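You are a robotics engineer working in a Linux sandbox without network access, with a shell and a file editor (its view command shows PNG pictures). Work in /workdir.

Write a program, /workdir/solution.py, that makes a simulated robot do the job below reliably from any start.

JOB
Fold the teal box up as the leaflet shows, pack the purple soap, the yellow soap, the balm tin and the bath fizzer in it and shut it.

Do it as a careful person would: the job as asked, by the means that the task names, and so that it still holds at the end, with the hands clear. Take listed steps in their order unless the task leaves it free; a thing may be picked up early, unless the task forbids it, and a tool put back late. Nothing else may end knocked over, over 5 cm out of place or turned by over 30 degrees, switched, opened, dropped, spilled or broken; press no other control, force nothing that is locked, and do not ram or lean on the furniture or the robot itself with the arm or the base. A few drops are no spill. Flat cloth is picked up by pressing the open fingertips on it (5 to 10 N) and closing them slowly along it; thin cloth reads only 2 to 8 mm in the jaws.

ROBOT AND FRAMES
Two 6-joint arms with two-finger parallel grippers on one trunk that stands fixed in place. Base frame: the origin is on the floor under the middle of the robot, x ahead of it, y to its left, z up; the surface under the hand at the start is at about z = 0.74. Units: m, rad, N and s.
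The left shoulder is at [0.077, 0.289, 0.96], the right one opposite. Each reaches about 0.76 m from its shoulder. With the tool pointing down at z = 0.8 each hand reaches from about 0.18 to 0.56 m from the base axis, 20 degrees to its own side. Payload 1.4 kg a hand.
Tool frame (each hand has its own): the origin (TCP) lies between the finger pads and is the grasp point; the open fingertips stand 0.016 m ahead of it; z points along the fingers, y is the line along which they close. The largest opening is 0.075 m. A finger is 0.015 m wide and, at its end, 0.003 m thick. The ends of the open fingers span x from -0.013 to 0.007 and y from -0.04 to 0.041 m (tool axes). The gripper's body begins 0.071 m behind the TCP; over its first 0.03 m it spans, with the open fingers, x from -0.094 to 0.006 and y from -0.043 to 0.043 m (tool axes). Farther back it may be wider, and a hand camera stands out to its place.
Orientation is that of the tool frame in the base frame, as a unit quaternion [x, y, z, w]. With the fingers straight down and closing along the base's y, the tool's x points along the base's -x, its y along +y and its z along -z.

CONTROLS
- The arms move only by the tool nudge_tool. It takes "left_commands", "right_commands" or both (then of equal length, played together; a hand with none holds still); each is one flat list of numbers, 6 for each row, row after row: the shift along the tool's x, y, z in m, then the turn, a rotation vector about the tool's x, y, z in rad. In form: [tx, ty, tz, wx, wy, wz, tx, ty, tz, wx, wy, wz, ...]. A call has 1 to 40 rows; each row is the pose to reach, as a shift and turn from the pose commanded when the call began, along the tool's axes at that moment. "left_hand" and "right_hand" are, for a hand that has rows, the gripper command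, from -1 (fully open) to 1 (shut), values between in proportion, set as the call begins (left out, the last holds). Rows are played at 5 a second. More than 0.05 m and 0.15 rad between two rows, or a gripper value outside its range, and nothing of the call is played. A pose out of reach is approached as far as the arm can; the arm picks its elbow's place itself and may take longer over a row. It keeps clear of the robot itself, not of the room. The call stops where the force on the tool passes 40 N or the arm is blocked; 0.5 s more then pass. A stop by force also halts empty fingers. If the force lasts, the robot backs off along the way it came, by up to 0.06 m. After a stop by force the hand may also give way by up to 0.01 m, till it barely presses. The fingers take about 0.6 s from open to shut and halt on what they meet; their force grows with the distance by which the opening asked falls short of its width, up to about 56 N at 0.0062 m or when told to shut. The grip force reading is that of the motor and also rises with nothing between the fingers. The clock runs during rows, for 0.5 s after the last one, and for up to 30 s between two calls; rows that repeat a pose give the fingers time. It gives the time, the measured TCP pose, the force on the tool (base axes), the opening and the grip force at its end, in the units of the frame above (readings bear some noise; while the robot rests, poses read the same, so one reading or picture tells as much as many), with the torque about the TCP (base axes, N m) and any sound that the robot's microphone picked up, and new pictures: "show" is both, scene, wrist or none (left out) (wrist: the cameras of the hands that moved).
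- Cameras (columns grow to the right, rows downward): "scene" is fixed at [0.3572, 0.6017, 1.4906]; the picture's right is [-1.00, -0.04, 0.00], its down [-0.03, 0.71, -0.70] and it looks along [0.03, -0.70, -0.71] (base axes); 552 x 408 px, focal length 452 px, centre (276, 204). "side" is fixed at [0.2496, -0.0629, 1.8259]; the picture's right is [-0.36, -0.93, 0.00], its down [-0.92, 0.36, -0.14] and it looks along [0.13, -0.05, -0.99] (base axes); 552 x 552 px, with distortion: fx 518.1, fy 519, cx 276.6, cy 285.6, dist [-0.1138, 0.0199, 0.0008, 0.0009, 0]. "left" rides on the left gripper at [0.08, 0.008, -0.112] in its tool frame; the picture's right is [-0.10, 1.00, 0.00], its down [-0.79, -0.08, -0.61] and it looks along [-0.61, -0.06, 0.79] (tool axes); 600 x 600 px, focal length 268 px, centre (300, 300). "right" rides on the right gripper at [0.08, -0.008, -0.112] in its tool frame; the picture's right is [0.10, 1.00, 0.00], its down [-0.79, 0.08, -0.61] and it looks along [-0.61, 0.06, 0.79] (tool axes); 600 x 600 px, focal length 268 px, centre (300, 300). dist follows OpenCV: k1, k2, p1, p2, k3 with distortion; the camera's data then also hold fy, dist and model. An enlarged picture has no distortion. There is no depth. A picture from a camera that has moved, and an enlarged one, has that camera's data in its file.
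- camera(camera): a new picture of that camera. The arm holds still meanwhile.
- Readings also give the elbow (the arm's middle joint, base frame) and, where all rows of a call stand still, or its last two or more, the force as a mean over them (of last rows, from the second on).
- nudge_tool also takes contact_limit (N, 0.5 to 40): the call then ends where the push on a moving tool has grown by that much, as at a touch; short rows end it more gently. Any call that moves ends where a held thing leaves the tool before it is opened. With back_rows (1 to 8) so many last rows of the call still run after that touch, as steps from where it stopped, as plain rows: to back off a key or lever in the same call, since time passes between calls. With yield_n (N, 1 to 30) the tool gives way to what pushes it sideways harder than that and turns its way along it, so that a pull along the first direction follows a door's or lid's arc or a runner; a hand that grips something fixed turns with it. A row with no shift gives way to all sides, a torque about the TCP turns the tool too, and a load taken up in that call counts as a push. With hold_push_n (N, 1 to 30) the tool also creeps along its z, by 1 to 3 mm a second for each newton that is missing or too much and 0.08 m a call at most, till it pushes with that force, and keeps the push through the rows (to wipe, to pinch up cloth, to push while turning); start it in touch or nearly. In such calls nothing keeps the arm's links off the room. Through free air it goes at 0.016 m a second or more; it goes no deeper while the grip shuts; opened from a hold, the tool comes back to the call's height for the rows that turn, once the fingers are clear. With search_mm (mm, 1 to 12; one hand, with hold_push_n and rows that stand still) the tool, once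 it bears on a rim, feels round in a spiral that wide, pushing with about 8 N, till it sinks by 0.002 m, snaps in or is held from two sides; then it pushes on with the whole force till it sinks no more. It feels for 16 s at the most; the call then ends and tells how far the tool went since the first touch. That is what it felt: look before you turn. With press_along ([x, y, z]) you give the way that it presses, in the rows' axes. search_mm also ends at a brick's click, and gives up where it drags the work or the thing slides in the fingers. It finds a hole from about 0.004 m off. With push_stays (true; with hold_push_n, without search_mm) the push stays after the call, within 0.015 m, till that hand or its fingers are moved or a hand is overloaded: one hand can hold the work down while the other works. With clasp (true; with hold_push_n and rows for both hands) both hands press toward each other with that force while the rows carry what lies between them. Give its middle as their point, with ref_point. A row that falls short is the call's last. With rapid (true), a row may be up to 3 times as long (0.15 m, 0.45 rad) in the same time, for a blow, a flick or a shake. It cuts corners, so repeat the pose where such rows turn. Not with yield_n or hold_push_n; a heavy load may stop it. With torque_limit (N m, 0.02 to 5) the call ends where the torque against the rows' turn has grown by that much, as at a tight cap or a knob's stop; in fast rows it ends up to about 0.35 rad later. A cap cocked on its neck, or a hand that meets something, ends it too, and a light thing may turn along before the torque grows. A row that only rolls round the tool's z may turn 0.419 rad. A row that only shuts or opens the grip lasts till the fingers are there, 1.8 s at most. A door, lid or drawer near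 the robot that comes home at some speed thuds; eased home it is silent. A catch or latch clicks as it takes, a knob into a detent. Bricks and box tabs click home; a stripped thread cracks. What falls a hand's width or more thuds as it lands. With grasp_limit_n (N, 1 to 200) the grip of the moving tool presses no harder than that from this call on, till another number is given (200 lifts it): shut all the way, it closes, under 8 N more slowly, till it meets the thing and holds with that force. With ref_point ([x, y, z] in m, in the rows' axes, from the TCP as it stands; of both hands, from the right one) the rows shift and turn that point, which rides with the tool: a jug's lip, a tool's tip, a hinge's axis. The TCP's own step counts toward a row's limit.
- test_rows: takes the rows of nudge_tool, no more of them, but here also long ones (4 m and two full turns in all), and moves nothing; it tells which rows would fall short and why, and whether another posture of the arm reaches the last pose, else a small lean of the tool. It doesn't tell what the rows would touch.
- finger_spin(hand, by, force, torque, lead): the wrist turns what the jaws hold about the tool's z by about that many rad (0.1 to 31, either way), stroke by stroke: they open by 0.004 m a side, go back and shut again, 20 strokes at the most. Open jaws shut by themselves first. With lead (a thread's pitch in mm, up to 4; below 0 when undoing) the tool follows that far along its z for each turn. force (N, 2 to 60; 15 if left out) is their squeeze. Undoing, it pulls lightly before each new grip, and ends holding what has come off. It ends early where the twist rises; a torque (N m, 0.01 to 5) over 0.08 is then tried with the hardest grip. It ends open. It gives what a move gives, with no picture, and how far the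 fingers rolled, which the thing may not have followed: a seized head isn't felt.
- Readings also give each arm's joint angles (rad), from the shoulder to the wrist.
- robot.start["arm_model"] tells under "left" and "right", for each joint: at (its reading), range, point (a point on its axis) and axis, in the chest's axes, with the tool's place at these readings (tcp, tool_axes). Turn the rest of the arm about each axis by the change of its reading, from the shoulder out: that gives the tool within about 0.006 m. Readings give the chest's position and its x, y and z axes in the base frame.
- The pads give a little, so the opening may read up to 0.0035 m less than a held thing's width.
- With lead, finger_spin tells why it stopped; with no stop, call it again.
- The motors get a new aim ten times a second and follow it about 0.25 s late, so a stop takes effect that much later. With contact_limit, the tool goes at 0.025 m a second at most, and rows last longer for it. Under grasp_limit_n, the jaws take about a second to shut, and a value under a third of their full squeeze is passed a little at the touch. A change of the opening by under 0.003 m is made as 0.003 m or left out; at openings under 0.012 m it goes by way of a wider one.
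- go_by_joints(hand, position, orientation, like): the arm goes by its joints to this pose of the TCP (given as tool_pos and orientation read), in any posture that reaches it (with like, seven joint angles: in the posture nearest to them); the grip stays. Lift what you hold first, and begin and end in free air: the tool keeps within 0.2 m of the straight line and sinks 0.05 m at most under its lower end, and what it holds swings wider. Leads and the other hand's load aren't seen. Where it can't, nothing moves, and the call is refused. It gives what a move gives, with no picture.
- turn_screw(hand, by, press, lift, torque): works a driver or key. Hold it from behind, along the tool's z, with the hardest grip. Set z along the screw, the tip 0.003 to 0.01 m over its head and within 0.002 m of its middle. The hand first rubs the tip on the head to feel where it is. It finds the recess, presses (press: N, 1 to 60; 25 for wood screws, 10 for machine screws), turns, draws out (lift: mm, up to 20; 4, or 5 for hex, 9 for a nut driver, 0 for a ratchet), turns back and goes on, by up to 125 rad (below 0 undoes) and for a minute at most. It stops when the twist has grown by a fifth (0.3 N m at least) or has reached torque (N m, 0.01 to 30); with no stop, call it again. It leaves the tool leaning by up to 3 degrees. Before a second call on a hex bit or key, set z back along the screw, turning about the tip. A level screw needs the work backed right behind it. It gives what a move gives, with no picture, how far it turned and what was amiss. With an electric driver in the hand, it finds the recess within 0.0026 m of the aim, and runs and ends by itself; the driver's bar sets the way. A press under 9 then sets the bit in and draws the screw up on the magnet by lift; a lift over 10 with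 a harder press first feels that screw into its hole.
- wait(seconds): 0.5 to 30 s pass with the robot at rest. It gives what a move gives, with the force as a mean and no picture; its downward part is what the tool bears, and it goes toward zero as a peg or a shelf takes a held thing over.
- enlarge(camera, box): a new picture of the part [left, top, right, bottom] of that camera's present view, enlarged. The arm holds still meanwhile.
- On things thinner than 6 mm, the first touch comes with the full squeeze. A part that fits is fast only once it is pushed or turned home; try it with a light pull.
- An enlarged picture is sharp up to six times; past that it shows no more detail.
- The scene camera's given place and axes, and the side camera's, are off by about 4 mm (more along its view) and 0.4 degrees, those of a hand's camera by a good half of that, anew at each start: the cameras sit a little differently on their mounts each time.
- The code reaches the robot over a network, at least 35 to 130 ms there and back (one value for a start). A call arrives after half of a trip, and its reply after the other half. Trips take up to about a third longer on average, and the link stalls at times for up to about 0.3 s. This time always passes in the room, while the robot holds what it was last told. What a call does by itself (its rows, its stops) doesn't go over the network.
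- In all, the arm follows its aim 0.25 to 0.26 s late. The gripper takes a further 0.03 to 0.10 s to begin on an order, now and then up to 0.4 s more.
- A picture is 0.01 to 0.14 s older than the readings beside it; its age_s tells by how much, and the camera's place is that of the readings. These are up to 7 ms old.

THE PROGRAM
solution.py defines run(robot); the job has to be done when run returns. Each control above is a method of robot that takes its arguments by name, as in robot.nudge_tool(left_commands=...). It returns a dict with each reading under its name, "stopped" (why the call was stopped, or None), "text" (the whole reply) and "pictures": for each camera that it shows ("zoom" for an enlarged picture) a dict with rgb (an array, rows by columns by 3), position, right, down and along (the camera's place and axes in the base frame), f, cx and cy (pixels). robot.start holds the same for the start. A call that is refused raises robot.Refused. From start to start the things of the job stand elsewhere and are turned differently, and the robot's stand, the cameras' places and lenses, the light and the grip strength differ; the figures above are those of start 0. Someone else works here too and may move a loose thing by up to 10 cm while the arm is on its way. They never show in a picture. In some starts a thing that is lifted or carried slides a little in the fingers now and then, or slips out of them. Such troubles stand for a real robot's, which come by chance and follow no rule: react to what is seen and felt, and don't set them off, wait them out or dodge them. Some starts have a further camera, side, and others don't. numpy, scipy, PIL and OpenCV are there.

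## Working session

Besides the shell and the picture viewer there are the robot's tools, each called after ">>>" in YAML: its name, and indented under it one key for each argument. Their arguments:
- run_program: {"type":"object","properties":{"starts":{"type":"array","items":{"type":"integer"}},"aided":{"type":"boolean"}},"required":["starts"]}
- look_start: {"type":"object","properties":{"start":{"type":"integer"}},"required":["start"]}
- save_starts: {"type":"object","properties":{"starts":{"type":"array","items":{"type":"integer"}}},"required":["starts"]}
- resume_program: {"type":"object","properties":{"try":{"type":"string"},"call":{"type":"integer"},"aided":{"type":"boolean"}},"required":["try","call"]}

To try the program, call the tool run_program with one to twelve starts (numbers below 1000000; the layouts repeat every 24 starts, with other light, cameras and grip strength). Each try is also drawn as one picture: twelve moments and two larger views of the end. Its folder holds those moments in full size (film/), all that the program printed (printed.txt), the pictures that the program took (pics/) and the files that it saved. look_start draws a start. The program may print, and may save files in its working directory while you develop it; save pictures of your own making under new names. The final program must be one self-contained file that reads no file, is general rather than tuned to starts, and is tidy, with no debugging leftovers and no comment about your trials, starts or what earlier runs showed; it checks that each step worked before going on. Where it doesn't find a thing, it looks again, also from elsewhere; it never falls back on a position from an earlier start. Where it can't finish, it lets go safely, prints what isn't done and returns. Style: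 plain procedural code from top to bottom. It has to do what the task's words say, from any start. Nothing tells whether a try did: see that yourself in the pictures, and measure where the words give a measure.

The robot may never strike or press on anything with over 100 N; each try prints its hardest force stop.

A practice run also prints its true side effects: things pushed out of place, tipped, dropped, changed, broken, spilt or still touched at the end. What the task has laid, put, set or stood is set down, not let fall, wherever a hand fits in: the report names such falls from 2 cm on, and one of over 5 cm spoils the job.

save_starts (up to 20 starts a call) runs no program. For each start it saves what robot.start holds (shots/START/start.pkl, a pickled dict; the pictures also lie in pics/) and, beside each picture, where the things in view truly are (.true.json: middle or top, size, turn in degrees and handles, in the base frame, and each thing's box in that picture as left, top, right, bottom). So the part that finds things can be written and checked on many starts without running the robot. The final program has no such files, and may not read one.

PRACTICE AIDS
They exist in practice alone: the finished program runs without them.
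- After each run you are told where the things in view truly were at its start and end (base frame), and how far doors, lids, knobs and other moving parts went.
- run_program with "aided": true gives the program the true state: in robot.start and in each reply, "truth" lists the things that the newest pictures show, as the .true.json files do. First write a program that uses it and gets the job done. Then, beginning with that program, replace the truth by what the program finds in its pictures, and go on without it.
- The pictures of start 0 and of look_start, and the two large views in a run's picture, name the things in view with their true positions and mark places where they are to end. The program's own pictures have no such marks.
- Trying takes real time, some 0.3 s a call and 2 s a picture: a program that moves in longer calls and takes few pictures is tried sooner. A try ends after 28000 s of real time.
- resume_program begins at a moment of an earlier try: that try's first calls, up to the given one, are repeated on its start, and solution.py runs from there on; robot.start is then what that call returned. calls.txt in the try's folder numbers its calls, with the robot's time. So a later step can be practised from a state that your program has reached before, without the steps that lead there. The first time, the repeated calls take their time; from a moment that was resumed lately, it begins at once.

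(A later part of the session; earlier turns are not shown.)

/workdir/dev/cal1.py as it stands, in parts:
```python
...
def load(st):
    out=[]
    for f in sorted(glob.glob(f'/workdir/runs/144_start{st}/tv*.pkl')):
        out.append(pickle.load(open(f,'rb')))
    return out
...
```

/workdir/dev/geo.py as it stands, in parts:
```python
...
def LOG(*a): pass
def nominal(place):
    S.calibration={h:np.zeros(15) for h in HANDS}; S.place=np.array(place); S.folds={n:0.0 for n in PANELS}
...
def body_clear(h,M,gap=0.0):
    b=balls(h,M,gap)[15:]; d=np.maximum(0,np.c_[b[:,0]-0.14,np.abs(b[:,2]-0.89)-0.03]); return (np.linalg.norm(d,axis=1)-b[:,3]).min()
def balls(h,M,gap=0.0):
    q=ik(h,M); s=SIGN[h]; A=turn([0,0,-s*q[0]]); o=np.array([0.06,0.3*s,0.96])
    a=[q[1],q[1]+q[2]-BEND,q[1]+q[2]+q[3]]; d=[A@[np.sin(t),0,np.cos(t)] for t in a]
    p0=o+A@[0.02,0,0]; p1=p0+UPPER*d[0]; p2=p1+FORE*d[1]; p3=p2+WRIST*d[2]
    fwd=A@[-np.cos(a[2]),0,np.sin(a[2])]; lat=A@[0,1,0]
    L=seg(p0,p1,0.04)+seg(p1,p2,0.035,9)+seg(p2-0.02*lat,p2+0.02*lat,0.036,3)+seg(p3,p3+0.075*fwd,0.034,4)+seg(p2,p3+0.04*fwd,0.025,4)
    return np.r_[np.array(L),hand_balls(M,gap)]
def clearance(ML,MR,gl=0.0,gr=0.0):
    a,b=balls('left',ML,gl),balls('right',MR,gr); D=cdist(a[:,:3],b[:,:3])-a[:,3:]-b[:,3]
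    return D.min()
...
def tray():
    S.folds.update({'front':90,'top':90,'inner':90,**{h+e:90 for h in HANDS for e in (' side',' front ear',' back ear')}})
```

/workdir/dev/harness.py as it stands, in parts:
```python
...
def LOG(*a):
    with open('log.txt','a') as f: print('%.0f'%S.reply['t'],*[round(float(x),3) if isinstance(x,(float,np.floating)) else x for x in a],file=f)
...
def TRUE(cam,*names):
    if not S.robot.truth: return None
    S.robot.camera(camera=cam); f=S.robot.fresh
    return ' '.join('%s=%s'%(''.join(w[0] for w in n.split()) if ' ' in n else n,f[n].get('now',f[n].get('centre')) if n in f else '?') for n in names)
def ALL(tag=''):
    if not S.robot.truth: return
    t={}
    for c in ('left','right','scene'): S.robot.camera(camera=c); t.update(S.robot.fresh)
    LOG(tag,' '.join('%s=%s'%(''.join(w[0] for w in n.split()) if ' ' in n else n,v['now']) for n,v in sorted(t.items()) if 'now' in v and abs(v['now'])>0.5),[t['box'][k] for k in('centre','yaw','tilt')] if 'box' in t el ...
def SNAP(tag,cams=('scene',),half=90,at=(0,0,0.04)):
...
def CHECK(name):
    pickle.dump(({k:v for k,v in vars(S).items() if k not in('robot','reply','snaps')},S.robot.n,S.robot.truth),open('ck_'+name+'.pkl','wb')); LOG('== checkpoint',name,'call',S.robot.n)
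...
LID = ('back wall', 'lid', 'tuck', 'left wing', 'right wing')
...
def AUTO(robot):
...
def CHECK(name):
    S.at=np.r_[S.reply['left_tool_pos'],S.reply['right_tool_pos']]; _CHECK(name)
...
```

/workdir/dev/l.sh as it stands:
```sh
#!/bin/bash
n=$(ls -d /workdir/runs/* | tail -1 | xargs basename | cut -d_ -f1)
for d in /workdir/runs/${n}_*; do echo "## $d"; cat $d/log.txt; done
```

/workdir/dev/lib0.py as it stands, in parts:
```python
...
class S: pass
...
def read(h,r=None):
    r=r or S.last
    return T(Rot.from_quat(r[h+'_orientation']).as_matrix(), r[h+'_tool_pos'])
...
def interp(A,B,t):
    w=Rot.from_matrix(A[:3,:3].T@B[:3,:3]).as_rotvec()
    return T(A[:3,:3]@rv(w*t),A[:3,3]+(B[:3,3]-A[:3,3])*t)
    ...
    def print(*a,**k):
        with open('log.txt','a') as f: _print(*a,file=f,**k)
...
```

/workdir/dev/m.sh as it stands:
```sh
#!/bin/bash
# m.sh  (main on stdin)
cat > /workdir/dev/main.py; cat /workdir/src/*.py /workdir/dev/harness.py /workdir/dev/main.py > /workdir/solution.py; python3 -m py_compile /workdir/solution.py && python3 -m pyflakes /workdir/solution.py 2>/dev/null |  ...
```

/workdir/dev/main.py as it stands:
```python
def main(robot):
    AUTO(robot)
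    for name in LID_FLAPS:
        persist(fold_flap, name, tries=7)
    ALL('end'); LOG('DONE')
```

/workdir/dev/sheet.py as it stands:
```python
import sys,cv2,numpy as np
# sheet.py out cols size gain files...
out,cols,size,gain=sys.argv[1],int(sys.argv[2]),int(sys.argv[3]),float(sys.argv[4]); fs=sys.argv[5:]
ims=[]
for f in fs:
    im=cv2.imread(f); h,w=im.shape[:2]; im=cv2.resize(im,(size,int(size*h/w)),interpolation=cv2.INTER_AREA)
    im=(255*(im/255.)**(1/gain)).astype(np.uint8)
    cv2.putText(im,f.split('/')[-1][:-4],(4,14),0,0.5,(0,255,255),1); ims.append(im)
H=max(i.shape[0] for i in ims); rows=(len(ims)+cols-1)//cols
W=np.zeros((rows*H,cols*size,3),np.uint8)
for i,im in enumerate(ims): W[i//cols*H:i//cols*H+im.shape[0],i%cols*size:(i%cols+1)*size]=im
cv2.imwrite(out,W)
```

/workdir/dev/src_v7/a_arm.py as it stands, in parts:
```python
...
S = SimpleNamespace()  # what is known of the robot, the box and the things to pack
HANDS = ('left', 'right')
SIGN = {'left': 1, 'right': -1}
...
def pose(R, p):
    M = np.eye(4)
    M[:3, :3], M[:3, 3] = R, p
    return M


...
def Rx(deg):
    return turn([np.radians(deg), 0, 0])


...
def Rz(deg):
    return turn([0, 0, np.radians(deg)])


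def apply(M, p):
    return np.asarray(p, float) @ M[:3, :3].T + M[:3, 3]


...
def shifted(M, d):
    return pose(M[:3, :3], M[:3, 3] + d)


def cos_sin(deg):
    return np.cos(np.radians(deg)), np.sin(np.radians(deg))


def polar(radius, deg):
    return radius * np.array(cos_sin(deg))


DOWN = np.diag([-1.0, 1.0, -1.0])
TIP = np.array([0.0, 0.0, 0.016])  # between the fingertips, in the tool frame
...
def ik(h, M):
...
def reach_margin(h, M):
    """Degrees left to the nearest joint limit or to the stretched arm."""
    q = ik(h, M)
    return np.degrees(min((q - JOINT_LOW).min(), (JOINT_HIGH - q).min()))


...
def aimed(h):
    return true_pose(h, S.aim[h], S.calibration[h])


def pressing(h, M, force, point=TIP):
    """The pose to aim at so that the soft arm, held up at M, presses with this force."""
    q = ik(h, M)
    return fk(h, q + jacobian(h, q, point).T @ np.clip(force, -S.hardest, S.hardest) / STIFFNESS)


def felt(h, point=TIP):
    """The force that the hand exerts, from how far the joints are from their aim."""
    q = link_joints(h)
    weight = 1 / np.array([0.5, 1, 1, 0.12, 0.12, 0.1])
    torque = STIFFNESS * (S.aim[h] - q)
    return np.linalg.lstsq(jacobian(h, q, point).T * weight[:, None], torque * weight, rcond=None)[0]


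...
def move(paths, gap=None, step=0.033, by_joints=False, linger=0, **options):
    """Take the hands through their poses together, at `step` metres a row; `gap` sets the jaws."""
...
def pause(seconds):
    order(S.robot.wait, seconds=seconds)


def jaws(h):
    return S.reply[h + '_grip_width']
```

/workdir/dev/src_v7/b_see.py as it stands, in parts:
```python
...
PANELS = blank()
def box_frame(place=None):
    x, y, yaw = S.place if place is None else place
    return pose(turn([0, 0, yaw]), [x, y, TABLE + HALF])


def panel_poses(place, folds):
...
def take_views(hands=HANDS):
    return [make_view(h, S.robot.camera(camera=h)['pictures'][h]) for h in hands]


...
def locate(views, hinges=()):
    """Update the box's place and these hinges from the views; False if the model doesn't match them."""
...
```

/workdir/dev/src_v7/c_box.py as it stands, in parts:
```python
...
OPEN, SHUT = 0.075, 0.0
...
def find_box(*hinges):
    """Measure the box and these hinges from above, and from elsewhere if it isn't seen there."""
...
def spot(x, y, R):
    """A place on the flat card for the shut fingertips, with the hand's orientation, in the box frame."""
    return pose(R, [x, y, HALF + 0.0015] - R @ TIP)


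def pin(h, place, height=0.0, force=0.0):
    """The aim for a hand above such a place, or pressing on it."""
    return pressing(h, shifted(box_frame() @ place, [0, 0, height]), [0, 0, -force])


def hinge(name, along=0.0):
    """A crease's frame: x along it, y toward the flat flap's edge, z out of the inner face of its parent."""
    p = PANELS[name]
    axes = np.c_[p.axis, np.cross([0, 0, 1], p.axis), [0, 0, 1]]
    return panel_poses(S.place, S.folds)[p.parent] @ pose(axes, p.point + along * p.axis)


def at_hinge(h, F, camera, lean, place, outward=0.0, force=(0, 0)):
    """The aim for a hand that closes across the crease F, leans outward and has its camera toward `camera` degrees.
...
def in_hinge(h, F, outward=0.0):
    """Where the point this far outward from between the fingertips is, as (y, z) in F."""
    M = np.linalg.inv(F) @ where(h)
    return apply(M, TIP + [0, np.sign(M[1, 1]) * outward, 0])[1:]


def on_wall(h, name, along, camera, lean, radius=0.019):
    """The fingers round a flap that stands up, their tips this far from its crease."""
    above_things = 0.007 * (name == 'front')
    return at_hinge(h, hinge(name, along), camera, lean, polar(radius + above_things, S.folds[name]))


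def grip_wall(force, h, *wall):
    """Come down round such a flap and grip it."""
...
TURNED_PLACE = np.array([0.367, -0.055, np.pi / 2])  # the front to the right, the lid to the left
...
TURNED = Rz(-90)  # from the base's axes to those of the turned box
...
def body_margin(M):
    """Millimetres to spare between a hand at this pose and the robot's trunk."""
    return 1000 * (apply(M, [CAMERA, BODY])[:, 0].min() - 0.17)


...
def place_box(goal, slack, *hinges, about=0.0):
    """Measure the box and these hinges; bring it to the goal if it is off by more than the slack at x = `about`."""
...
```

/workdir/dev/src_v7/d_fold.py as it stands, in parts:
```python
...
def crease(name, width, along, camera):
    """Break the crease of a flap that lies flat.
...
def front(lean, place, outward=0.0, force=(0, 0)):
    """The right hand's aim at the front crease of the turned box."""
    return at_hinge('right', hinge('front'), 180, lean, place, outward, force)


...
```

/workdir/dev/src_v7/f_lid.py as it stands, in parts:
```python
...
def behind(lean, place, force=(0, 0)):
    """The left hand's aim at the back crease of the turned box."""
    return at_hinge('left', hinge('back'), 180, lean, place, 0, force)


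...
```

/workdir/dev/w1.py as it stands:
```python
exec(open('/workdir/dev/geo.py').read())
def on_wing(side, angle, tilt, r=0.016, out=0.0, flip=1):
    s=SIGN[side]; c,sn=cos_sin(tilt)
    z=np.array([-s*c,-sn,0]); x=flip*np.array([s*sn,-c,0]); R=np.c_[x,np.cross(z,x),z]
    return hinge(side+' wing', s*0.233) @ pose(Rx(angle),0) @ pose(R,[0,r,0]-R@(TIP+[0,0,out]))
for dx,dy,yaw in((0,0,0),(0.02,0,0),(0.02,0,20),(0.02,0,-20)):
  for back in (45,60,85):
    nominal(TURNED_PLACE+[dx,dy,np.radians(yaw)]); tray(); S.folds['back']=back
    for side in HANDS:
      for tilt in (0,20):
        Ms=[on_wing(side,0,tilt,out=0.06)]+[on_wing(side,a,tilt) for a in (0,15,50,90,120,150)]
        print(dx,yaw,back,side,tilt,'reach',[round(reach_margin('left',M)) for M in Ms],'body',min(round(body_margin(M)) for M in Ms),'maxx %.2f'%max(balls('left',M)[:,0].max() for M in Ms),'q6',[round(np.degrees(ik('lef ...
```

```bash
cd /workdir && tail -5 dev/leaf.py; python3 -c "
import pickle,numpy as np
np.set_printoptions(precision=3,suppress=True,linewidth=200)
d=pickle.load(open('dev/leaf.pkl','rb')); print(type(d),np.shape(d)); d=np.array(d)
if d.ndim==3:
    for k in range(4): print(k,d[:,k].min(0),d[:,k].max(0))
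    print(d[np.argsort(d[:,0,0]-0.3*d[:,0,1])[:6],0])
"; nproc
```

```text
    for _ in range(2): x=minimize(score,x,method='Nelder-Mead',options=dict(initial_simplex=np.array(x)+np.r_[np.zeros((1,3)),np.diag([0.03,0.03,8])],xatol=1e-3)).x
    q=quad(x); out.append(x); u=np.array(cos_sin(x[2])); v=np.array([-u[1],u[0]])
    rel=lambda n:np.round([(np.array(L[s][n]['centre'][:2])-q[0,:2])@v,-(np.array(L[s][n]['centre'][:2])-q[0,:2])@u],2)
    print(s,x.round(2),'corner',q[0,:2].round(2),'box',rel('teal box'),round(L[s]['teal box']['yaw']-x[2]),'things',*[rel(n) for n in THINGS])
pickle.dump(out,open('/workdir/dev/leaf.pkl','wb'))
<class 'list'> (24, 3)
2
```

```bash
cd /workdir && cat > dev/w2.py <<'EOF'
exec(open('/workdir/dev/w1.py').read().split('for dx')[0])
LF=np.array(pickle.load(open('/workdir/dev/leaf.pkl','rb')))
def quad(x):
    u=np.array([*cos_sin(x[2]),0]); v=np.array([-u[1],u[0],0]); o=np.array([x[0],x[1],0.74])-0.0965*v; w=(0.135*v+[0,0,0.265])
    return np.array([o+a*u+b*w for a in np.linspace(-.21,.21,15) for b in np.linspace(0,1,10)])
LP=np.concatenate([quad(x) for x in LF]); LP=LP[LP[:,1]>-0.35]
def leaf(h,M):
    b=balls(h,M)[15:]; return (cdist(b[:,:3],LP)-b[:,3:]).min()*1000
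if __name__=='__main__':
  c=np.array([quad(x)[0] for x in LF]); print(c[np.argsort(c[:,0]-c[:,1])[:5],:2].round(2).tolist())
  for side in HANDS:
    out=[]
    for dx,dy,yaw,back,tilt in product((-0.04,-0.02,0,0.02,0.04,0.06),(-0.04,0,0.05,0.1),(0,10,20,30),(50,65,80),(0,10)):
        nominal(TURNED_PLACE+[dx,dy,np.radians(yaw)]); tray(); S.folds['back']=back
        Ms=[on_wing(side,0,tilt,out=0.05)]+[on_wing(side,a,tilt) for a in (0,75,145)]+[on_wing(side,80,tilt,out=0.06)]
        r=min(reach_margin('left',M) for M in Ms); b=min(body_margin(M) for M in Ms)
        if r>5 and b>-5: out.append((round(r),round(b),round(min(leaf('left',M) for M in Ms)),dx,dy,yaw,back,tilt))
    print(side,len(out)); 
    for o in sorted([o for o in out if o[2]>25],reverse=True)[:12]: print('  ',o)
    pickle.dump(out,open(f'/tmp/w_{side}.pkl','wb'))
  a,b=[pickle.load(open(f'/tmp/w_{s}.pkl','rb')) for s in HANDS]
  both=[(min(p[0],q[0]),p,q) for p in a for q in b if p[3:6]==q[3:6]]
  for o in sorted(both,reverse=True)[:12]: print(o)
EOF
time python3 dev/w2.py
```

```text
[[0.51, -0.1], [0.58, -0.07], [0.46, -0.2], [0.59, -0.08], [0.61, -0.07]]
left 21
   (22, 0, 281, 0.04, 0.1, 30, 80, 0)
   (20, 0, 259, 0.04, 0.05, 30, 80, 0)
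   (19, 20, 242, 0.06, 0.05, 30, 80, 0)
   (18, 20, 266, 0.06, 0.1, 30, 80, 0)
   (17, 6, 237, 0.04, 0, 20, 80, 0)
   (17, 0, 239, 0.04, 0, 30, 80, 0)
   (16, 20, 224, 0.06, 0, 30, 80, 0)
   (15, 0, 249, 0.06, -0.04, 20, 65, 0)
   (14, 26, 221, 0.06, 0, 20, 80, 0)
   (14, 6, 218, 0.04, -0.04, 20, 80, 0)
   (13, 26, 201, 0.06, -0.04, 20, 80, 0)
   (12, 6, 256, 0.04, 0.05, 20, 80, 0)
right 273
   (42, 118, 237, 0.04, -0.04, 30, 50, 10)
   (41, 138, 225, 0.06, -0.04, 30, 50, 10)
   (40, 52, 257, -0.04, -0.04, 30, 65, 0)
   (39, 72, 242, -0.02, -0.04, 30, 65, 0)
   (39, 52, 280, -0.04, 0, 30, 65, 0)
   (38, 98, 249, 0.02, -0.04, 30, 50, 10)
   (38, 95, 244, 0.04, -0.04, 30, 50, 0)
   (38, 92, 253, 0, 0, 30, 65, 0)
   (38, 92, 227, 0, -0.04, 30, 65, 0)
   (38, 72, 266, -0.02, 0, 30, 65, 0)
   (37, 118, 267, 0.04, 0, 30, 50, 10)
   (37, 115, 232, 0.06, -0.04, 30, 50, 0)
(20, (22, 0, 281, 0.04, 0.1, 30, 80, 0), (20, 157, 282, 0.04, 0.1, 30, 65, 10))
(20, (20, 0, 259, 0.04, 0.05, 30, 80, 0), (29, 118, 305, 0.04, 0.05, 30, 50, 10))
(20, (20, 0, 259, 0.04, 0.05, 30, 80, 0), (28, 132, 264, 0.04, 0.05, 30, 65, 0))
(20, (20, 0, 259, 0.04, 0.05, 30, 80, 0), (22, 95, 318, 0.04, 0.05, 30, 50, 0))
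(20, (20, 0, 259, 0.04, 0.05, 30, 80, 0), (21, 157, 243, 0.04, 0.05, 30, 65, 10))
(19, (22, 0, 281, 0.04, 0.1, 30, 80, 0), (19, 132, 303, 0.04, 0.1, 30, 65, 0))
(19, (22, 0, 281, 0.04, 0.1, 30, 80, 0), (19, 118, 345, 0.04, 0.1, 30, 50, 10))
(19, (19, 20, 242, 0.06, 0.05, 30, 80, 0), (28, 138, 294, 0.06, 0.05, 30, 50, 10))
(19, (19, 20, 242, 0.06, 0.05, 30, 80, 0), (27, 152, 251, 0.06, 0.05, 30, 65, 0))
(19, (19, 20, 242, 0.06, 0.05, 30, 80, 0), (21, 115, 309, 0.06, 0.05, 30, 50, 0))
(18, (19, 20, 242, 0.06, 0.05, 30, 80, 0), (18, 177, 231, 0.06, 0.05, 30, 65, 10))
(18, (18, 20, 266, 0.06, 0.1, 30, 80, 0), (18, 152, 292, 0.06, 0.1, 30, 65, 0))
real	0m2.596s
user	0m2.729s
sys	0m0.048s
```

```bash
cd /workdir && cat > dev/w3.py <<'EOF'
__name__='x'
exec(open('/workdir/dev/w2.py').read())
def wp(side,back,tool,angle,tilt,out=0,r=0.016):
    S.folds['back']=tool; R=on_wing(side,angle,tilt)[:3,:3]
    S.folds['back']=back; p=apply(on_wing(side,angle,tilt,r),TIP)
    return pose(R,p-R@(TIP+[0,0,out]))
res={}
for dx,dy,yaw in product((0,0.02,0.035,0.05,0.065),(0,0.03,0.06,0.1),(0,10,15,20,25,30)):
    nominal(TURNED_PLACE+[dx,dy,np.radians(yaw)]); tray(); MR=on_wall('right','front',0,180+yaw,20)
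    P=panel_poses(S.place,S.folds); lb=1000*cdist(apply(P['base'],PANELS['base'].rim),LP).min()
    row=[]
    for side in HANDS:
        best=[]
        for tool,tilt in product((50,57,65,72,80),(0,)):
            Ms=[wp(side,47,tool,20,tilt,0.045),wp(side,47,tool,20,tilt)]+[wp(side,tool,tool,a,tilt) for a in (20,80,142)]+[wp(side,47,tool,80,tilt,0.05),wp(side,47,tool,15,tilt,0.05,-0.016)]
            r=min(reach_margin('left',M) for M in Ms); b=min(1000*body_clear('left',M) for M in Ms); c=1000*min(clearance(M,MR) for M in Ms)
            best.append((min(r,b/2,c/2),round(r),round(b),round(c),tool))
        row.append(max(best))
    res[dx,dy,yaw]=(round(min(row[0][0],row[1][0],lb/2,leaf('right',MR)/2),1),row[0][1:],row[1][1:],round(lb),round(leaf('right',MR)),round(reach_margin('right',MR)))
for k in sorted(res,key=res.get,reverse=True)[:14]: print(k,res[k])
print(res[0,0,0],res[0.02,0,10])
EOF
time python3 dev/w3.py
```

```text
Traceback (most recent call last):
  File "/workdir/dev/w3.py", line 9, in <module>
    nominal(TURNED_PLACE+[dx,dy,np.radians(yaw)]); tray(); MR=on_wall('right','front',0,180+yaw,20)
                                                              ~~~~~~~^^^^^^^^^^^^^^^^^^^^^^^^^^^^^^
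  File "<string>", line 851, in on_wall
  File "<string>", line 839, in at_hinge
  File "<string>", line 154, in pressing
AttributeError: 'types.SimpleNamespace' object has no attribute 'hardest'

real	0m0.335s
user	0m0.503s
sys	0m0.032s
```

```bash
cd /workdir && sed -i 's/^def nominal(place):/S.hardest=27\ndef nominal(place):/' dev/geo.py && time python3 dev/w3.py
```

```text
(0.065, 0.1, 30) (np.float64(14.4), (20, 29, 101, 80), (25, 164, 128, 72), 90, 30, -9)
(0.05, 0.1, 30) (np.float64(11.7), (23, 23, 91, 80), (25, 152, 127, 72), 98, 37, 10)
(0.05, 0.1, 25) (np.float64(11.4), (11, 25, 96, 80), (19, 182, 91, 80), 96, 34, 22)
(0.02, 0.03, 15) (np.float64(10.1), (10, 21, 91, 80), (19, 179, 128, 72), 33, 34, 43)
(0.035, 0.1, 25) (np.float64(9.8), (14, 20, 93, 80), (22, 170, 91, 80), 103, 40, 27)
(0.065, 0.1, 25) (np.float64(9.1), (9, 33, 101, 80), (18, 181, 128, 72), 90, 27, 11)
(0.035, 0.03, 20) (np.float64(8.7), (18, 24, 80, 80), (24, 174, 127, 72), 33, 17, 36)
(0.035, 0.06, 20) (np.float64(8.4), (12, 24, 90, 80), (20, 174, 128, 72), 61, 17, 35)
(0, 0, 10) (np.float64(8.3), (9, 17, 93, 80), (19, 181, 129, 72), 46, 23, 50)
(0.035, 0.03, 15) (np.float64(7.5), (8, 28, 91, 80), (18, 192, 128, 72), 25, 28, 40)
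(0.02, 0.03, 20) (np.float64(7.2), (21, 14, 80, 80), (25, 161, 127, 72), 38, 32, 39)
(0.02, 0.06, 20) (np.float64(7.2), (15, 14, 89, 80), (21, 161, 128, 72), 66, 31, 38)
(0.035, 0.1, 30) (np.float64(7.0), (26, 14, 85, 80), (26, 140, 127, 72), 105, 46, 21)
(0.05, 0.03, 15) (np.float64(5.3), (5, 38, 92, 80), (17, 206, 128, 72), 21, 14, 37)
(np.float64(-11.4), (-11, 34, 113, 80), (7, 214, 133, 72), 56, 42, 58) (np.float64(3.7), (5, 27, 93, 80), (17, 199, 129, 72), 26, 7, 47)
real	0m8.885s
user	0m9.067s
sys	0m0.024s
```

```bash
cd /workdir && cat > /tmp/new1.py <<'EOF'
def fold_back():
    place_box(TURNED_PLACE + [0.008, 0, 0], 0.016, 'tuck', about=0.2)
    if S.folds['tuck'] < 8:
        crease('tuck', 0.035, 0, 180)
        find_box('tuck')
    ALL('creased'); CHECK('tuck')
    hold, gap = spot(0.066, 0.012, TURNED @ Rx(10) @ Rz(-12) @ DOWN), 0.02
    def under(y, z, force=(0, 0)):
        return at_hinge('left', hinge('tuck'), 180, 55, (y, z), gap / 2 + 0.003, force)
    def swung(angle, pull=0):
        return behind(np.interp(angle, [5, 55, 95], [55, 28, -3]), polar(0.198, angle), polar(pull, angle + 10))
    move({'left': under(0.048, 0.06), 'right': pin('right', hold, 0.06)}, {'left': gap, 'right': SHUT}, by_joints=True)
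    move({'left': [under(0.048, 0.012), under(0.047, 0), under(0.045, 0, (0, -1.5))],
          'right': [pin('right', hold, 0.012), pin('right', hold), pin('right', hold, 0, 24)]}, step=0.015)
    move({'left': [under(0.028, 0, (-1.5, -1)), under(0.013, 0.008, (-1.5, 0.5))]}, step=0.01, linger=1)
    LOG('under', TRUE('left', *LID), in_hinge('left', hinge('tuck'), gap/2), felt('left').round(1))
    move({'left': swung(5)}, {'left': SHUT}, linger=4, grasp_limit_n=28)
    LOG('gripped', jaws('left'), TRUE('left', *LID), felt('left').round(1)); SNAP('grip')
    move({'left': [swung(angle, pull) for angle, pull in ((10, 3), (18, 8), (30, 10), (42, 10), (55, 7), (55, 0))]}, step=0.012)
    LOG('lifted', jaws('left'), TRUE('left', *LID), felt('left').round(1))
    move({'right': [pin('right', hold), pin('right', hold, 0.06), front(20, (0.02, 0.1))]}, step=0.02)
    move({'left': [swung(angle) for angle in (65, 75, 85, 95)]}, step=0.015)
    pause(3)
    LOG('up', jaws('left'), TRUE('left', *LID), felt('left').round(1)); SNAP('up')
    move({'left': [swung(angle) for angle in (80, 65, 52)]}, step=0.02)
    move({}, {'left': 0.034}, linger=1, grasp_limit_n=200)
    move({'left': shifted(aimed('left'), -0.05 * aimed('left')[:3, 2])})
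    S.folds.update(back=50, lid=0, tuck=10)
    ALL('back')
    LOG(locate(take_views(), ['back']), S.place, S.folds['back'])
    CHECK('back')
def main(robot):
    AUTO(robot); fold_back()
EOF
dev/m.sh < /tmp/new1.py
```

```text
(no output)
```

>>> resume_program:
  try: "163_start146"
  call: 390
  aided: true

```text
start 146: the program ran to its end; ended at 639 s after 45 calls; force stops 0; side effects: none; picture: runs/167_start146/film.png
truly, at the start (base frame, m): teal box middle [0.337, 0.037, 0.741], turned -92.0 degrees; purple soap middle [0.291, 0.367, 0.751], turned -171.0 degrees; teal box inside top [0.339, 0.037, 0.743], turned -92.0 degrees; yellow soap middle [0.244, -0.247, 0.751], turned -47.0 degrees; balm tin middle [0.493, 0.247, 0.75], turned -131.0 degrees; bath fizzer middle [0.365, -0.213, 0.752], turned -140.0 degrees; teal box left side middle [0.34, 0.15, 0.741], turned to 0.0 degrees (shut 90.0, open 0.0); teal box left front ear middle [0.24, 0.153, 0.741], turned to -0.0 degrees (shut 90.0, open 0.0); teal box left back ear middle [0.438, 0.147, 0.741], turned to 0.0 degrees (shut 90.0, open 0.0); teal box right front ear middle [0.234, -0.073, 0.741], turned to -0.0 degrees (shut 90.0, open 0.0); teal box right side middle [0.334, -0.076, 0.741], turned to 0.0 degrees (shut 90.0, open 0.0); teal box front wall middle [0.239, 0.04, 0.741], turned to -0.0 degrees (shut 90.0, open 0.0); teal box back wall middle [0.435, 0.034, 0.741], turned to -0.0 degrees (shut 90.0, open 0.0); teal box wall top middle [0.214, 0.041, 0.741], turned to -0.0 degrees (shut 90.0, open 0.0); teal box left lid wing middle [0.534, 0.135, 0.741], turned to 0.0 degrees (shut 90.0, open 0.0); teal box inner wall middle [0.19, 0.041, 0.741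], turned to 0.0 degrees (shut 90.0, open 0.0)
truly, at the end (base frame, m): teal box middle [0.353, -0.078, 0.741], turned -3.0 degrees; purple soap middle [0.396, -0.044, 0.754], turned 175.0 degrees; teal box inside top [0.353, -0.077, 0.743], turned -3.0 degrees; yellow soap middle [0.31, -0.097, 0.754], turned -1.0 degrees; balm tin middle [0.315, -0.044, 0.753], turned -125.0 degrees; bath fizzer middle [0.387, -0.102, 0.755], turned -156.0 degrees; teal box wall top middle [0.35, -0.152, 0.785], turned to 88.3 degrees (shut 90.0, open 0.0); teal box front wall middle [0.35, -0.155, 0.763], turned to 89.3 degrees (shut 90.0, open 0.0); teal box inner wall middle [0.35, -0.148, 0.764], turned to 90.7 degrees (shut 90.0, open 0.0); teal box right front ear middle [0.414, -0.155, 0.763], turned to 89.5 degrees (shut 90.0, open 0.0); teal box left front ear middle [0.285, -0.149, 0.763], turned to 89.5 degrees (shut 90.0, open 0.0); teal box right side middle [0.445, -0.082, 0.763], turned to 88.9 degrees (shut 90.0, open 0.0); teal box lid flap middle [0.365, 0.19, 0.805], turned to 16.1 degrees (shut 90.0, open 0.0); teal box left side middle [0.261, -0.074, 0.763], turned to 89.2 degrees (shut 90.0, open 0.0); teal box lid middle [0.362, 0.108, 0.774], turned to 2.8 degrees (shut 90.0, open 0.0); teal box right back ear middle [0.424, -0.006, 0.763], turned to 85.3 degrees (shut 90.0, open 0.0)
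truly, parts that move: teal box left side turns from 90 (shut) to 0 (open) degrees: 0 at the start, 0 to 137.1 on the way, 89.2 at the end; teal box left front ear turns from 90 (shut) to 0 (open) degrees: -0 at the start, -5.7 to 141.3 on the way, 89.5 at the end; teal box left back ear turns from 90 (shut) to 0 (open) degrees: 0 at the start, -5.7 to 145.8 on the way, 84.9 at the end; teal box right front ear turns from 90 (shut) to 0 (open) degrees: -0 at the start, -2.3 to 151.7 on the way, 89.5 at the end; teal box right side turns from 90 (shut) to 0 (open) degrees: 0 at the start, 0 to 135.5 on the way, 88.9 at the end; teal box front wall turns from 90 (shut) to 0 (open) degrees: -0 at the start, -0 to 91.5 on the way, 89.3 at the end; teal box back wall turns from 90 (shut) to 0 (open) degrees: -0 at the start, -1.1 to 45 on the way, 41.3 at the end; teal box wall top turns from 90 (shut) to 0 (open) degrees: -0 at the start, -0 to 98.1 on the way, 88.3 at the end
```

```bash
cd /workdir; dev/l.sh | cut -c1-220
```

```text
## /workdir/runs/167_start146
588 ## from [(np.float64(0.0003741657386773826), '163_start146/ck_packed'), (np.float64(0.011802118453904779), '152_start110/ck_lock_front'), (np.float64(0.18689652217202973), '140_start45/ck_packed')]
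589 found [ 0.3685 -0.0598  1.5977] {'tuck': -1}
599 squeezed tuck 0.066 12.7 [ 0.0366 -0.0033]
601 rolled 0.058 10.2 tuck=44.2
605 creased tuck=18.3
607 found [ 0.3682 -0.0673  1.6012] {'tuck': 18}
607 creased fw=89.3 iw=87.9 lbe=83.7 lfe=89.5 ls=89.2 rfe=89.5 tuck=18.3 wt=91.1 [[0.367, -0.068, 0.741], 2.0, 0]
607 == checkpoint tuck call 413
615 under bw=2.7 lid=2.7 tuck=18.6 lw=0.1 rw=? [0.0082 0.0114] [0.1 0.  1.1]
617 gripped 0.002 bw=3.0 lid=3.4 tuck=27.8 lw=? rw=0.1 [ 0.2  0.9 -0.4]
622 lifted 0.002 bw=44.9 lid=12.1 tuck=6.2 lw=? rw=? [-0.4  0.6  2. ]
626 !!LIMIT left joint 4 19.4 call 424 fold_back
633 up 0.002 bw=41.3 lid=13.9 tuck=31.3 lw=0.1 rw=0.1 [-7.7  8.6 11.7]
633 !!LIMIT left joint 4 3.9 call 428 fold_back
639 back fw=89.3 iw=90.7 lfe=89.5 ls=89.2 lid=2.8 rbe=85.3 rfe=89.5 rs=88.9 tuck=16.1 wt=88.3 [[0.353, -0.078, 0.741], -3.0, 0]
639 True [ 0.3567 -0.0778  1.5325] 17.862
639 == checkpoint back call 435
```

```bash
cd /workdir && cat > /tmp/q.py <<'EOF'
exec(open('/workdir/dev/geo.py').read())
nominal(TURNED_PLACE+[0.008,-0.012,0]); tray()
MR=front(20,(0.02,0.1))
for a,lean in ((55,28),(65,20),(75,12),(95,-3),(55,35),(75,30),(95,25),(95,15)):
    M=behind(lean,polar(0.198,a)); print(a,lean,np.degrees(ik('left',M)).round(),round(reach_margin('left',M)),round(clearance(M,MR),3))
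EOF
python3 /tmp/q.py; python3 dev/sheet.py /tmp/s.png 2 450 1.2 runs/167_start146/snap*.png; grep -n "" runs/167_start146/calls.txt | sed -n '421,428p'
```

```text
55 28 [14. 22. 98. 53. 63. 16.] 34 0.276
65 20 [22. 24. 88. 60. 72. 23.] 27 0.244
75 12 [29. 30. 75. 69. 80. 30.] 18 0.209
95 -3 [ 41.  63.  14. 105.  92.  42.] -18 0.088
55 35 [ 11.  21. 101.  50.  56.  14.] 37 0.276
75 30 [22. 23. 90. 55. 62. 25.] 32 0.211
95 25 [33. 31. 75. 60. 69. 35.] 27 0.142
95 15 [36. 37. 62. 71. 78. 37.] 16 0.142
421:421 621.9 s nudge_tool
422:422 622.0 s camera
423:423 625.9 s nudge_tool
424:424 629.6 s nudge_tool
425:425 633.2 s wait
426:426 633.3 s camera
427:427 633.4 s enlarge
428:428 636.4 s nudge_tool
```

View /tmp/s.png

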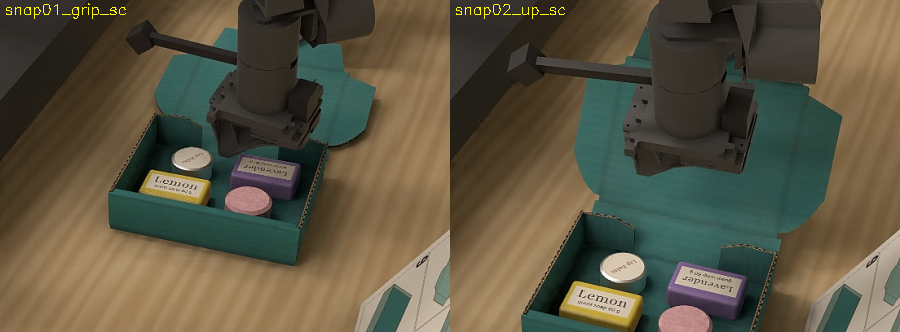

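```bash
cd /workdir && cat > /tmp/new1.py <<'EOF'
WING_PLACE = TURNED_PLACE + [0.025, 0.04, 0.31]
def hold_box():
    wall = ('right', 'front', 0.02, 180, 12)
    grip_wall(30, *wall)
    move({'right': pressing('right', on_wall(*wall), [0, 0, -6])})
def fold_back():
    hold, gap = spot(0.066, 0.012, TURNED @ Rx(10) @ Rz(-12) @ DOWN), 0.02
    def under(y, z, force=(0, 0)):
        return at_hinge('left', hinge('tuck'), 180, 55, (y, z), gap / 2 + 0.003, force)
    def swung(angle, pull=0):
        return behind(np.interp(angle, [5, 55, 95], [55, 32, 14]), polar(0.197, angle), polar(pull, angle + 14))
    move({'left': under(0.048, 0.06), 'right': pin('right', hold, 0.06)}, {'left': gap, 'right': SHUT}, by_joints=True)
    move({'left': [under(0.048, 0.012), under(0.047, 0), under(0.045, 0, (0, -1.5))],
          'right': [pin('right', hold, 0.012), pin('right', hold), pin('right', hold, 0, 24)]}, step=0.015)
    move({'left': [under(0.028, 0, (-1.5, -1)), under(0.015, 0.008, (-1.5, 0.5))]}, step=0.01, linger=1)
    move({'left': swung(5)}, {'left': SHUT}, linger=4, grasp_limit_n=28)
    move({'left': [swung(angle, pull) for angle, pull in ((10, 3), (18, 8), (30, 10), (42, 10), (55, 7))]}, step=0.012)
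    LOG('lifted', jaws('left'), TRUE('right', *LID), felt('left').round(1))
    move({'left': [swung(45, 2), swung(25)]}, step=0.02)
    move({'right': [pin('right', hold), pin('right', hold, 0.07)]}, step=0.02)
    hold_box()
    move({'left': [swung(angle, 2) for angle in (40, 55, 70, 85, 100)]}, step=0.02)
    pause(3)
    LOG('up', jaws('left'), TRUE('right', *LID), felt('left').round(1)); SNAP('up', at=(0.04,0,0.1), half=110)
    move({'left': [swung(angle) for angle in (85, 70, 55)]}, step=0.02)
    move({}, {'left': 0.034}, linger=1, grasp_limit_n=200)
    move({'left': shifted(aimed('left'), -0.05 * aimed('left')[:3, 2])})
    S.folds.update(back=50, lid=4, tuck=15)
    ALL('back'); LOG(jaws('right'), S.reply['right_finger_force'])
    T = box_frame(WING_PLACE) @ np.linalg.inv(box_frame())
    move({'left': pose(DOWN, (0.30, 0.25, 0.99))}, by_joints=True)
    move({'right': T @ on_wall('right', 'front', 0.02, 180, 12)}, step=0.02, linger=1)
    S.place = WING_PLACE
    move({'right': pressing('right', aimed('right'), [0, 0, -6])})
    LOG(locate(take_views(), ['back']), S.place, S.folds['back']); ALL('placed')
    CHECK('back')
EOF
(cat /tmp/new1.py; echo "def main(robot):
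    AUTO(robot); fold_back()") | dev/m.sh
```

```text
(no output)
```

>>> resume_program:
  try: "167_start146"
  call: 413
  aided: true

```text
start 146: the program ran to its end; ended at 649 s after 30 calls; force stops 0; side effects: gift box front is still touched; gift box inner is still touched; picture: runs/168_start146/film.png
truly, at the start (base frame, m): teal box middle [0.337, 0.037, 0.741], turned -92.0 degrees; purple soap middle [0.291, 0.367, 0.751], turned -171.0 degrees; teal box inside top [0.339, 0.037, 0.743], turned -92.0 degrees; yellow soap middle [0.244, -0.247, 0.751], turned -47.0 degrees; balm tin middle [0.493, 0.247, 0.75], turned -131.0 degrees; bath fizzer middle [0.365, -0.213, 0.752], turned -140.0 degrees; teal box left side middle [0.34, 0.15, 0.741], turned to 0.0 degrees (shut 90.0, open 0.0); teal box left front ear middle [0.24, 0.153, 0.741], turned to -0.0 degrees (shut 90.0, open 0.0); teal box left back ear middle [0.438, 0.147, 0.741], turned to 0.0 degrees (shut 90.0, open 0.0); teal box right front ear middle [0.234, -0.073, 0.741], turned to -0.0 degrees (shut 90.0, open 0.0); teal box right side middle [0.334, -0.076, 0.741], turned to 0.0 degrees (shut 90.0, open 0.0); teal box front wall middle [0.239, 0.04, 0.741], turned to -0.0 degrees (shut 90.0, open 0.0); teal box back wall middle [0.435, 0.034, 0.741], turned to -0.0 degrees (shut 90.0, open 0.0); teal box wall top middle [0.214, 0.041, 0.741], turned to -0.0 degrees (shut 90.0, open 0.0); teal box left lid wing middle [0.534, 0.135, 0.741], turned to 0.0 degrees (shut 90.0, open 0.0); teal box inner wall middle [0.19, 0.041, 0.741], turned to 0.0 degrees (shut 90.0, open 0.0)
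truly, at the end (base frame, m): teal box middle [0.383, -0.029, 0.75], turned 17.0 degrees; purple soap middle [0.41, 0.015, 0.767], turned -164.0 degrees; teal box inside top [0.382, -0.027, 0.752], turned 17.0 degrees; yellow soap middle [0.348, -0.062, 0.76], turned 17.0 degrees; balm tin middle [0.336, -0.01, 0.766], turned -107.0 degrees; bath fizzer middle [0.421, -0.042, 0.761], turned -137.0 degrees; teal box wall top middle [0.405, -0.103, 0.784], turned to 94.3 degrees (shut 90.0, open 0.0); teal box front wall middle [0.405, -0.104, 0.763], turned to 89.4 degrees (shut 90.0, open 0.0); teal box inner wall middle [0.404, -0.098, 0.763], turned to 86.3 degrees (shut 90.0, open 0.0); teal box left front ear middle [0.343, -0.119, 0.763], turned to 89.5 degrees (shut 90.0, open 0.0); teal box left side middle [0.296, -0.057, 0.772], turned to 89.6 degrees (shut 90.0, open 0.0); teal box lid flap middle [0.324, 0.168, 0.917], turned to -1.3 degrees (shut 90.0, open 0.0); teal box right side middle [0.471, -0.005, 0.772], turned to 89.6 degrees (shut 90.0, open 0.0); teal box left back ear middle [0.298, 0.021, 0.781], turned to 85.2 degrees (shut 90.0, open 0.0); teal box back wall middle [0.357, 0.058, 0.775], turned to 40.4 degrees (shut 90.0, open 0.0); teal box right back ear middle [0.427, 0.06, 0.781], turned to 85.4 degrees (shut 90.0, open 0.0)
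truly, parts that move: teal box left side turns from 90 (shut) to 0 (open) degrees: 0 at the start, 0 to 89.6 on the way, 89.6 at the end; teal box left front ear turns from 90 (shut) to 0 (open) degrees: -0 at the start, -0 to 89.5 on the way, 89.5 at the end; teal box left back ear turns from 90 (shut) to 0 (open) degrees: 0 at the start, 0 to 85.7 on the way, 85.2 at the end; teal box right front ear turns from 90 (shut) to 0 (open) degrees: -0 at the start, -0 to -0 on the way, -0 at the end; teal box right side turns from 90 (shut) to 0 (open) degrees: 0 at the start, 0 to 89.6 on the way, 89.6 at the end; teal box front wall turns from 90 (shut) to 0 (open) degrees: -0 at the start, -0 to 89.4 on the way, 89.4 at the end; teal box back wall turns from 90 (shut) to 0 (open) degrees: -0 at the start, -0 to 86.3 on the way, 40.4 at the end; teal box wall top turns from 90 (shut) to 0 (open) degrees: -0 at the start, -0 to 94.3 on the way, 94.3 at the end
```

```bash
cd /workdir; dev/l.sh | cut -c1-200 | tail -n +3; d=$(ls -d runs/* | tail -1); python3 dev/sheet.py /tmp/s.png 3 420 1.2 $d/snap*.png $(ls $d/pics/*left.png | tail -1) $(ls $d/pics/*right.png | tail -1)
```

```text
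621 lifted 0.002 bw=47.1 lid=11.1 tuck=0.6 lw=? rw=? [-0.5  2.8  7.4]
631 gripped 0.012
639 up 0.002 bw=? lid=13.3 tuck=-28.2 lw=0.1 rw=0.1 [-0.3 -1.1 -1.2]
644 back bw=40.7 fw=89.4 iw=86.5 lbe=85.2 lfe=89.5 ls=89.5 lid=4.6 rs=89.5 tuck=-1.3 wt=94.1 [[0.367, -0.069, 0.748], 2.0, 5]
644 0.011 28.5
648 True [ 0.3855 -0.0275  1.8661] 49.923
648 placed bw=40.4 fw=89.4 iw=86.3 lbe=85.2 lfe=89.5 ls=89.6 rbe=85.4 rs=89.6 tuck=-1.3 wt=94.3 [[0.383, -0.029, 0.75], 17.0, 7]
648 == checkpoint back call 443
```

View /tmp/s.png

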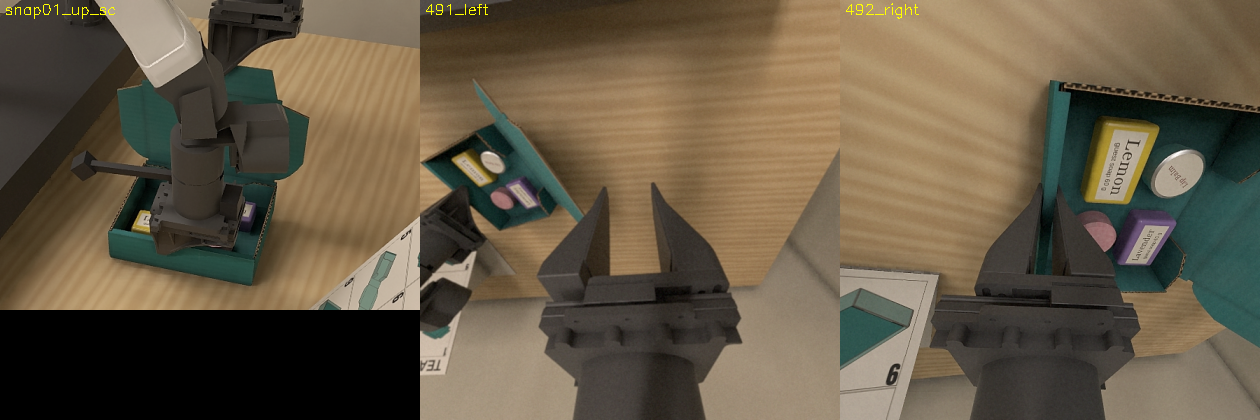

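```bash
cd /workdir && python3 - <<'EOF'
s=open('/tmp/new1.py').read()
s=s.replace("0.02, 180, 12)","0.02, 180, -2)")
s=s.replace("""    move({'left': [swung(angle, 2) for angle in (40, 55, 70, 85, 100)]}, step=0.02)
""","""    def pushed(angle):
        return at_hinge('left', hinge('back'), 180, np.interp(angle, [5, 55, 100], [55, 32, 14]), polar(0.19, angle), 0.018)
    move({'left': [pushed(angle) for angle in (25, 40, 55, 70, 85, 102)]}, {'left': 0.036}, step=0.02, grasp_limit_n=200)
""")
s=s.replace("""    move({'left': [swung(angle) for angle in (85, 70, 55)]}, step=0.02)
    move({}, {'left': 0.034}, linger=1, grasp_limit_n=200)
""","""    move({'left': [pushed(angle) for angle in (85, 70, 55, 40)]}, step=0.025)
""")
s=s.replace("; SNAP('up', at=(0.04,0,0.1), half=110)","; ALL('up')")
s+='''
def at_wing(side, roll, place, raised=None, clear=0.0, steep=None):
    F, B = hinge(side + ' wing', SIGN[side] * 0.234), hinge('back')
    def swing(angle):
        return B @ pose(Rx(angle - S.folds['back'] - S.folds['lid']), 0) @ np.linalg.inv(B) @ F
    R = swing(steep or raised)[:3, :3] @ Rx(roll) @ np.c_[[0, -1, 0], [0, 0, SIGN[side]], [-SIGN[side], 0, 0]]
    return pose(R, apply(swing(raised) if raised else F, [0, *place]) - R @ (TIP + [0, 0, clear]))
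W=('back wall','lid','left wing','right wing','box')
def roll_wing(side, up):
    name=side+' wing'; r=0.02
    move({'left': at_wing(side, 20, (r, 0), None, 0.045, up)}, {'left': 0.034}, by_joints=True)
    move({'left': at_wing(side, 20, (r, 0), None, 0, up)}, step=0.02)
    SNAP('in'+side, ('left',))
    move({'left': [at_wing(side, 20, polar(r, 20), a, 0, up) for a in (60, up)]}, step=0.02)
    move({}, {'left': SHUT}, linger=3, grasp_limit_n=200)
    LOG('grip', jaws('left'), TRUE('left', *W), felt('left').round(1))
    for a in (50, 80, 110, 130, 150):
        move({'left': [at_wing(side, b, polar(r, b), up) for b in (a - 10, a)]}, step=0.02)
        LOG(a, jaws('left'), TRUE('right', *W), felt('left').round(1))
    SNAP('far'+side, ('left','right'))
    move({'left': [at_wing(side, b, polar(r, b), up) for b in (130, 110, 85)] + [at_wing(side, 85, polar(r, 85), up - 12, 0, up)]}, step=0.025)
    move({}, {'left': 0.016}, linger=2)
    move({'left': at_wing(side, 85, polar(r, 85), up - 12, 0.05, up)})
    ALL('rolled')
def main(robot):
    AUTO(robot); fold_back(); S.folds.update(back=42,lid=4); roll_wing('left', 80); roll_wing('right', 70); CHECK('rolled')
'''
open('/tmp/new1.py','w').write(s)
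EOF
dev/m.sh < /tmp/new1.py
```

```text
(no output)
```

>>> resume_program:
  try: "167_start146"
  call: 413
  aided: true

```text
start 146: the program ran to its end; ended at 703 s after 79 calls; force stops 0; side effects: gift box front is still touched; gift box inner is still touched; picture: runs/169_start146/film.png
truly, at the start (base frame, m): teal box middle [0.337, 0.037, 0.741], turned -92.0 degrees; purple soap middle [0.291, 0.367, 0.751], turned -171.0 degrees; teal box inside top [0.339, 0.037, 0.743], turned -92.0 degrees; yellow soap middle [0.244, -0.247, 0.751], turned -47.0 degrees; balm tin middle [0.493, 0.247, 0.75], turned -131.0 degrees; bath fizzer middle [0.365, -0.213, 0.752], turned -140.0 degrees; teal box left side middle [0.34, 0.15, 0.741], turned to 0.0 degrees (shut 90.0, open 0.0); teal box left front ear middle [0.24, 0.153, 0.741], turned to -0.0 degrees (shut 90.0, open 0.0); teal box left back ear middle [0.438, 0.147, 0.741], turned to 0.0 degrees (shut 90.0, open 0.0); teal box right front ear middle [0.234, -0.073, 0.741], turned to -0.0 degrees (shut 90.0, open 0.0); teal box right side middle [0.334, -0.076, 0.741], turned to 0.0 degrees (shut 90.0, open 0.0); teal box front wall middle [0.239, 0.04, 0.741], turned to -0.0 degrees (shut 90.0, open 0.0); teal box back wall middle [0.435, 0.034, 0.741], turned to -0.0 degrees (shut 90.0, open 0.0); teal box wall top middle [0.214, 0.041, 0.741], turned to -0.0 degrees (shut 90.0, open 0.0); teal box left lid wing middle [0.534, 0.135, 0.741], turned to 0.0 degrees (shut 90.0, open 0.0); teal box inner wall middle [0.19, 0.041, 0.741], turned to 0.0 degrees (shut 90.0, open 0.0)
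truly, at the end (base frame, m): teal box middle [0.391, -0.017, 0.741], turned 17.0 degrees; purple soap middle [0.417, 0.029, 0.754], turned -163.0 degrees; teal box inside top [0.39, -0.016, 0.743], turned 17.0 degrees; yellow soap middle [0.356, -0.049, 0.754], turned 17.0 degrees; balm tin middle [0.343, 0.002, 0.753], turned -106.0 degrees; bath fizzer middle [0.429, -0.028, 0.755], turned -136.0 degrees; teal box wall top middle [0.412, -0.087, 0.785], turned to 88.0 degrees (shut 90.0, open 0.0); teal box inner wall middle [0.412, -0.084, 0.763], turned to 92.6 degrees (shut 90.0, open 0.0); teal box front wall middle [0.413, -0.09, 0.763], turned to 90.4 degrees (shut 90.0, open 0.0); teal box left front ear middle [0.351, -0.106, 0.763], turned to 89.8 degrees (shut 90.0, open 0.0); teal box right front ear middle [0.474, -0.068, 0.763], turned to 89.8 degrees (shut 90.0, open 0.0); teal box left side middle [0.303, -0.045, 0.763], turned to 89.2 degrees (shut 90.0, open 0.0); teal box right lid wing middle [0.432, 0.155, 0.832], turned to 76.5 degrees (shut 90.0, open 0.0); teal box lid flap middle [0.324, 0.198, 0.88], turned to -2.8 degrees (shut 90.0, open 0.0); teal box right side middle [0.478, 0.01, 0.763], turned to 89.0 degrees (shut 90.0, open 0.0); teal box lid middle [0.343, 0.136, 0.819], turned to 4.2 degrees (shut 90.0, open 0.0)
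truly, parts that move: teal box left side turns from 90 (shut) to 0 (open) degrees: 0 at the start, 0 to 89.2 on the way, 89.2 at the end; teal box left front ear turns from 90 (shut) to 0 (open) degrees: -0 at the start, -0 to 90 on the way, 89.8 at the end; teal box left back ear turns from 90 (shut) to 0 (open) degrees: 0 at the start, 0 to 88 on the way, 84.7 at the end; teal box right front ear turns from 90 (shut) to 0 (open) degrees: -0 at the start, -0 to 89.9 on the way, 89.8 at the end; teal box right side turns from 90 (shut) to 0 (open) degrees: 0 at the start, 0 to 89.2 on the way, 89 at the end; teal box front wall turns from 90 (shut) to 0 (open) degrees: -0 at the start, -0 to 90.6 on the way, 90.4 at the end; teal box back wall turns from 90 (shut) to 0 (open) degrees: -0 at the start, -0 to 89.8 on the way, 41.3 at the end; teal box wall top turns from 90 (shut) to 0 (open) degrees: -0 at the start, -0 to 91.1 on the way, 88 at the end
```

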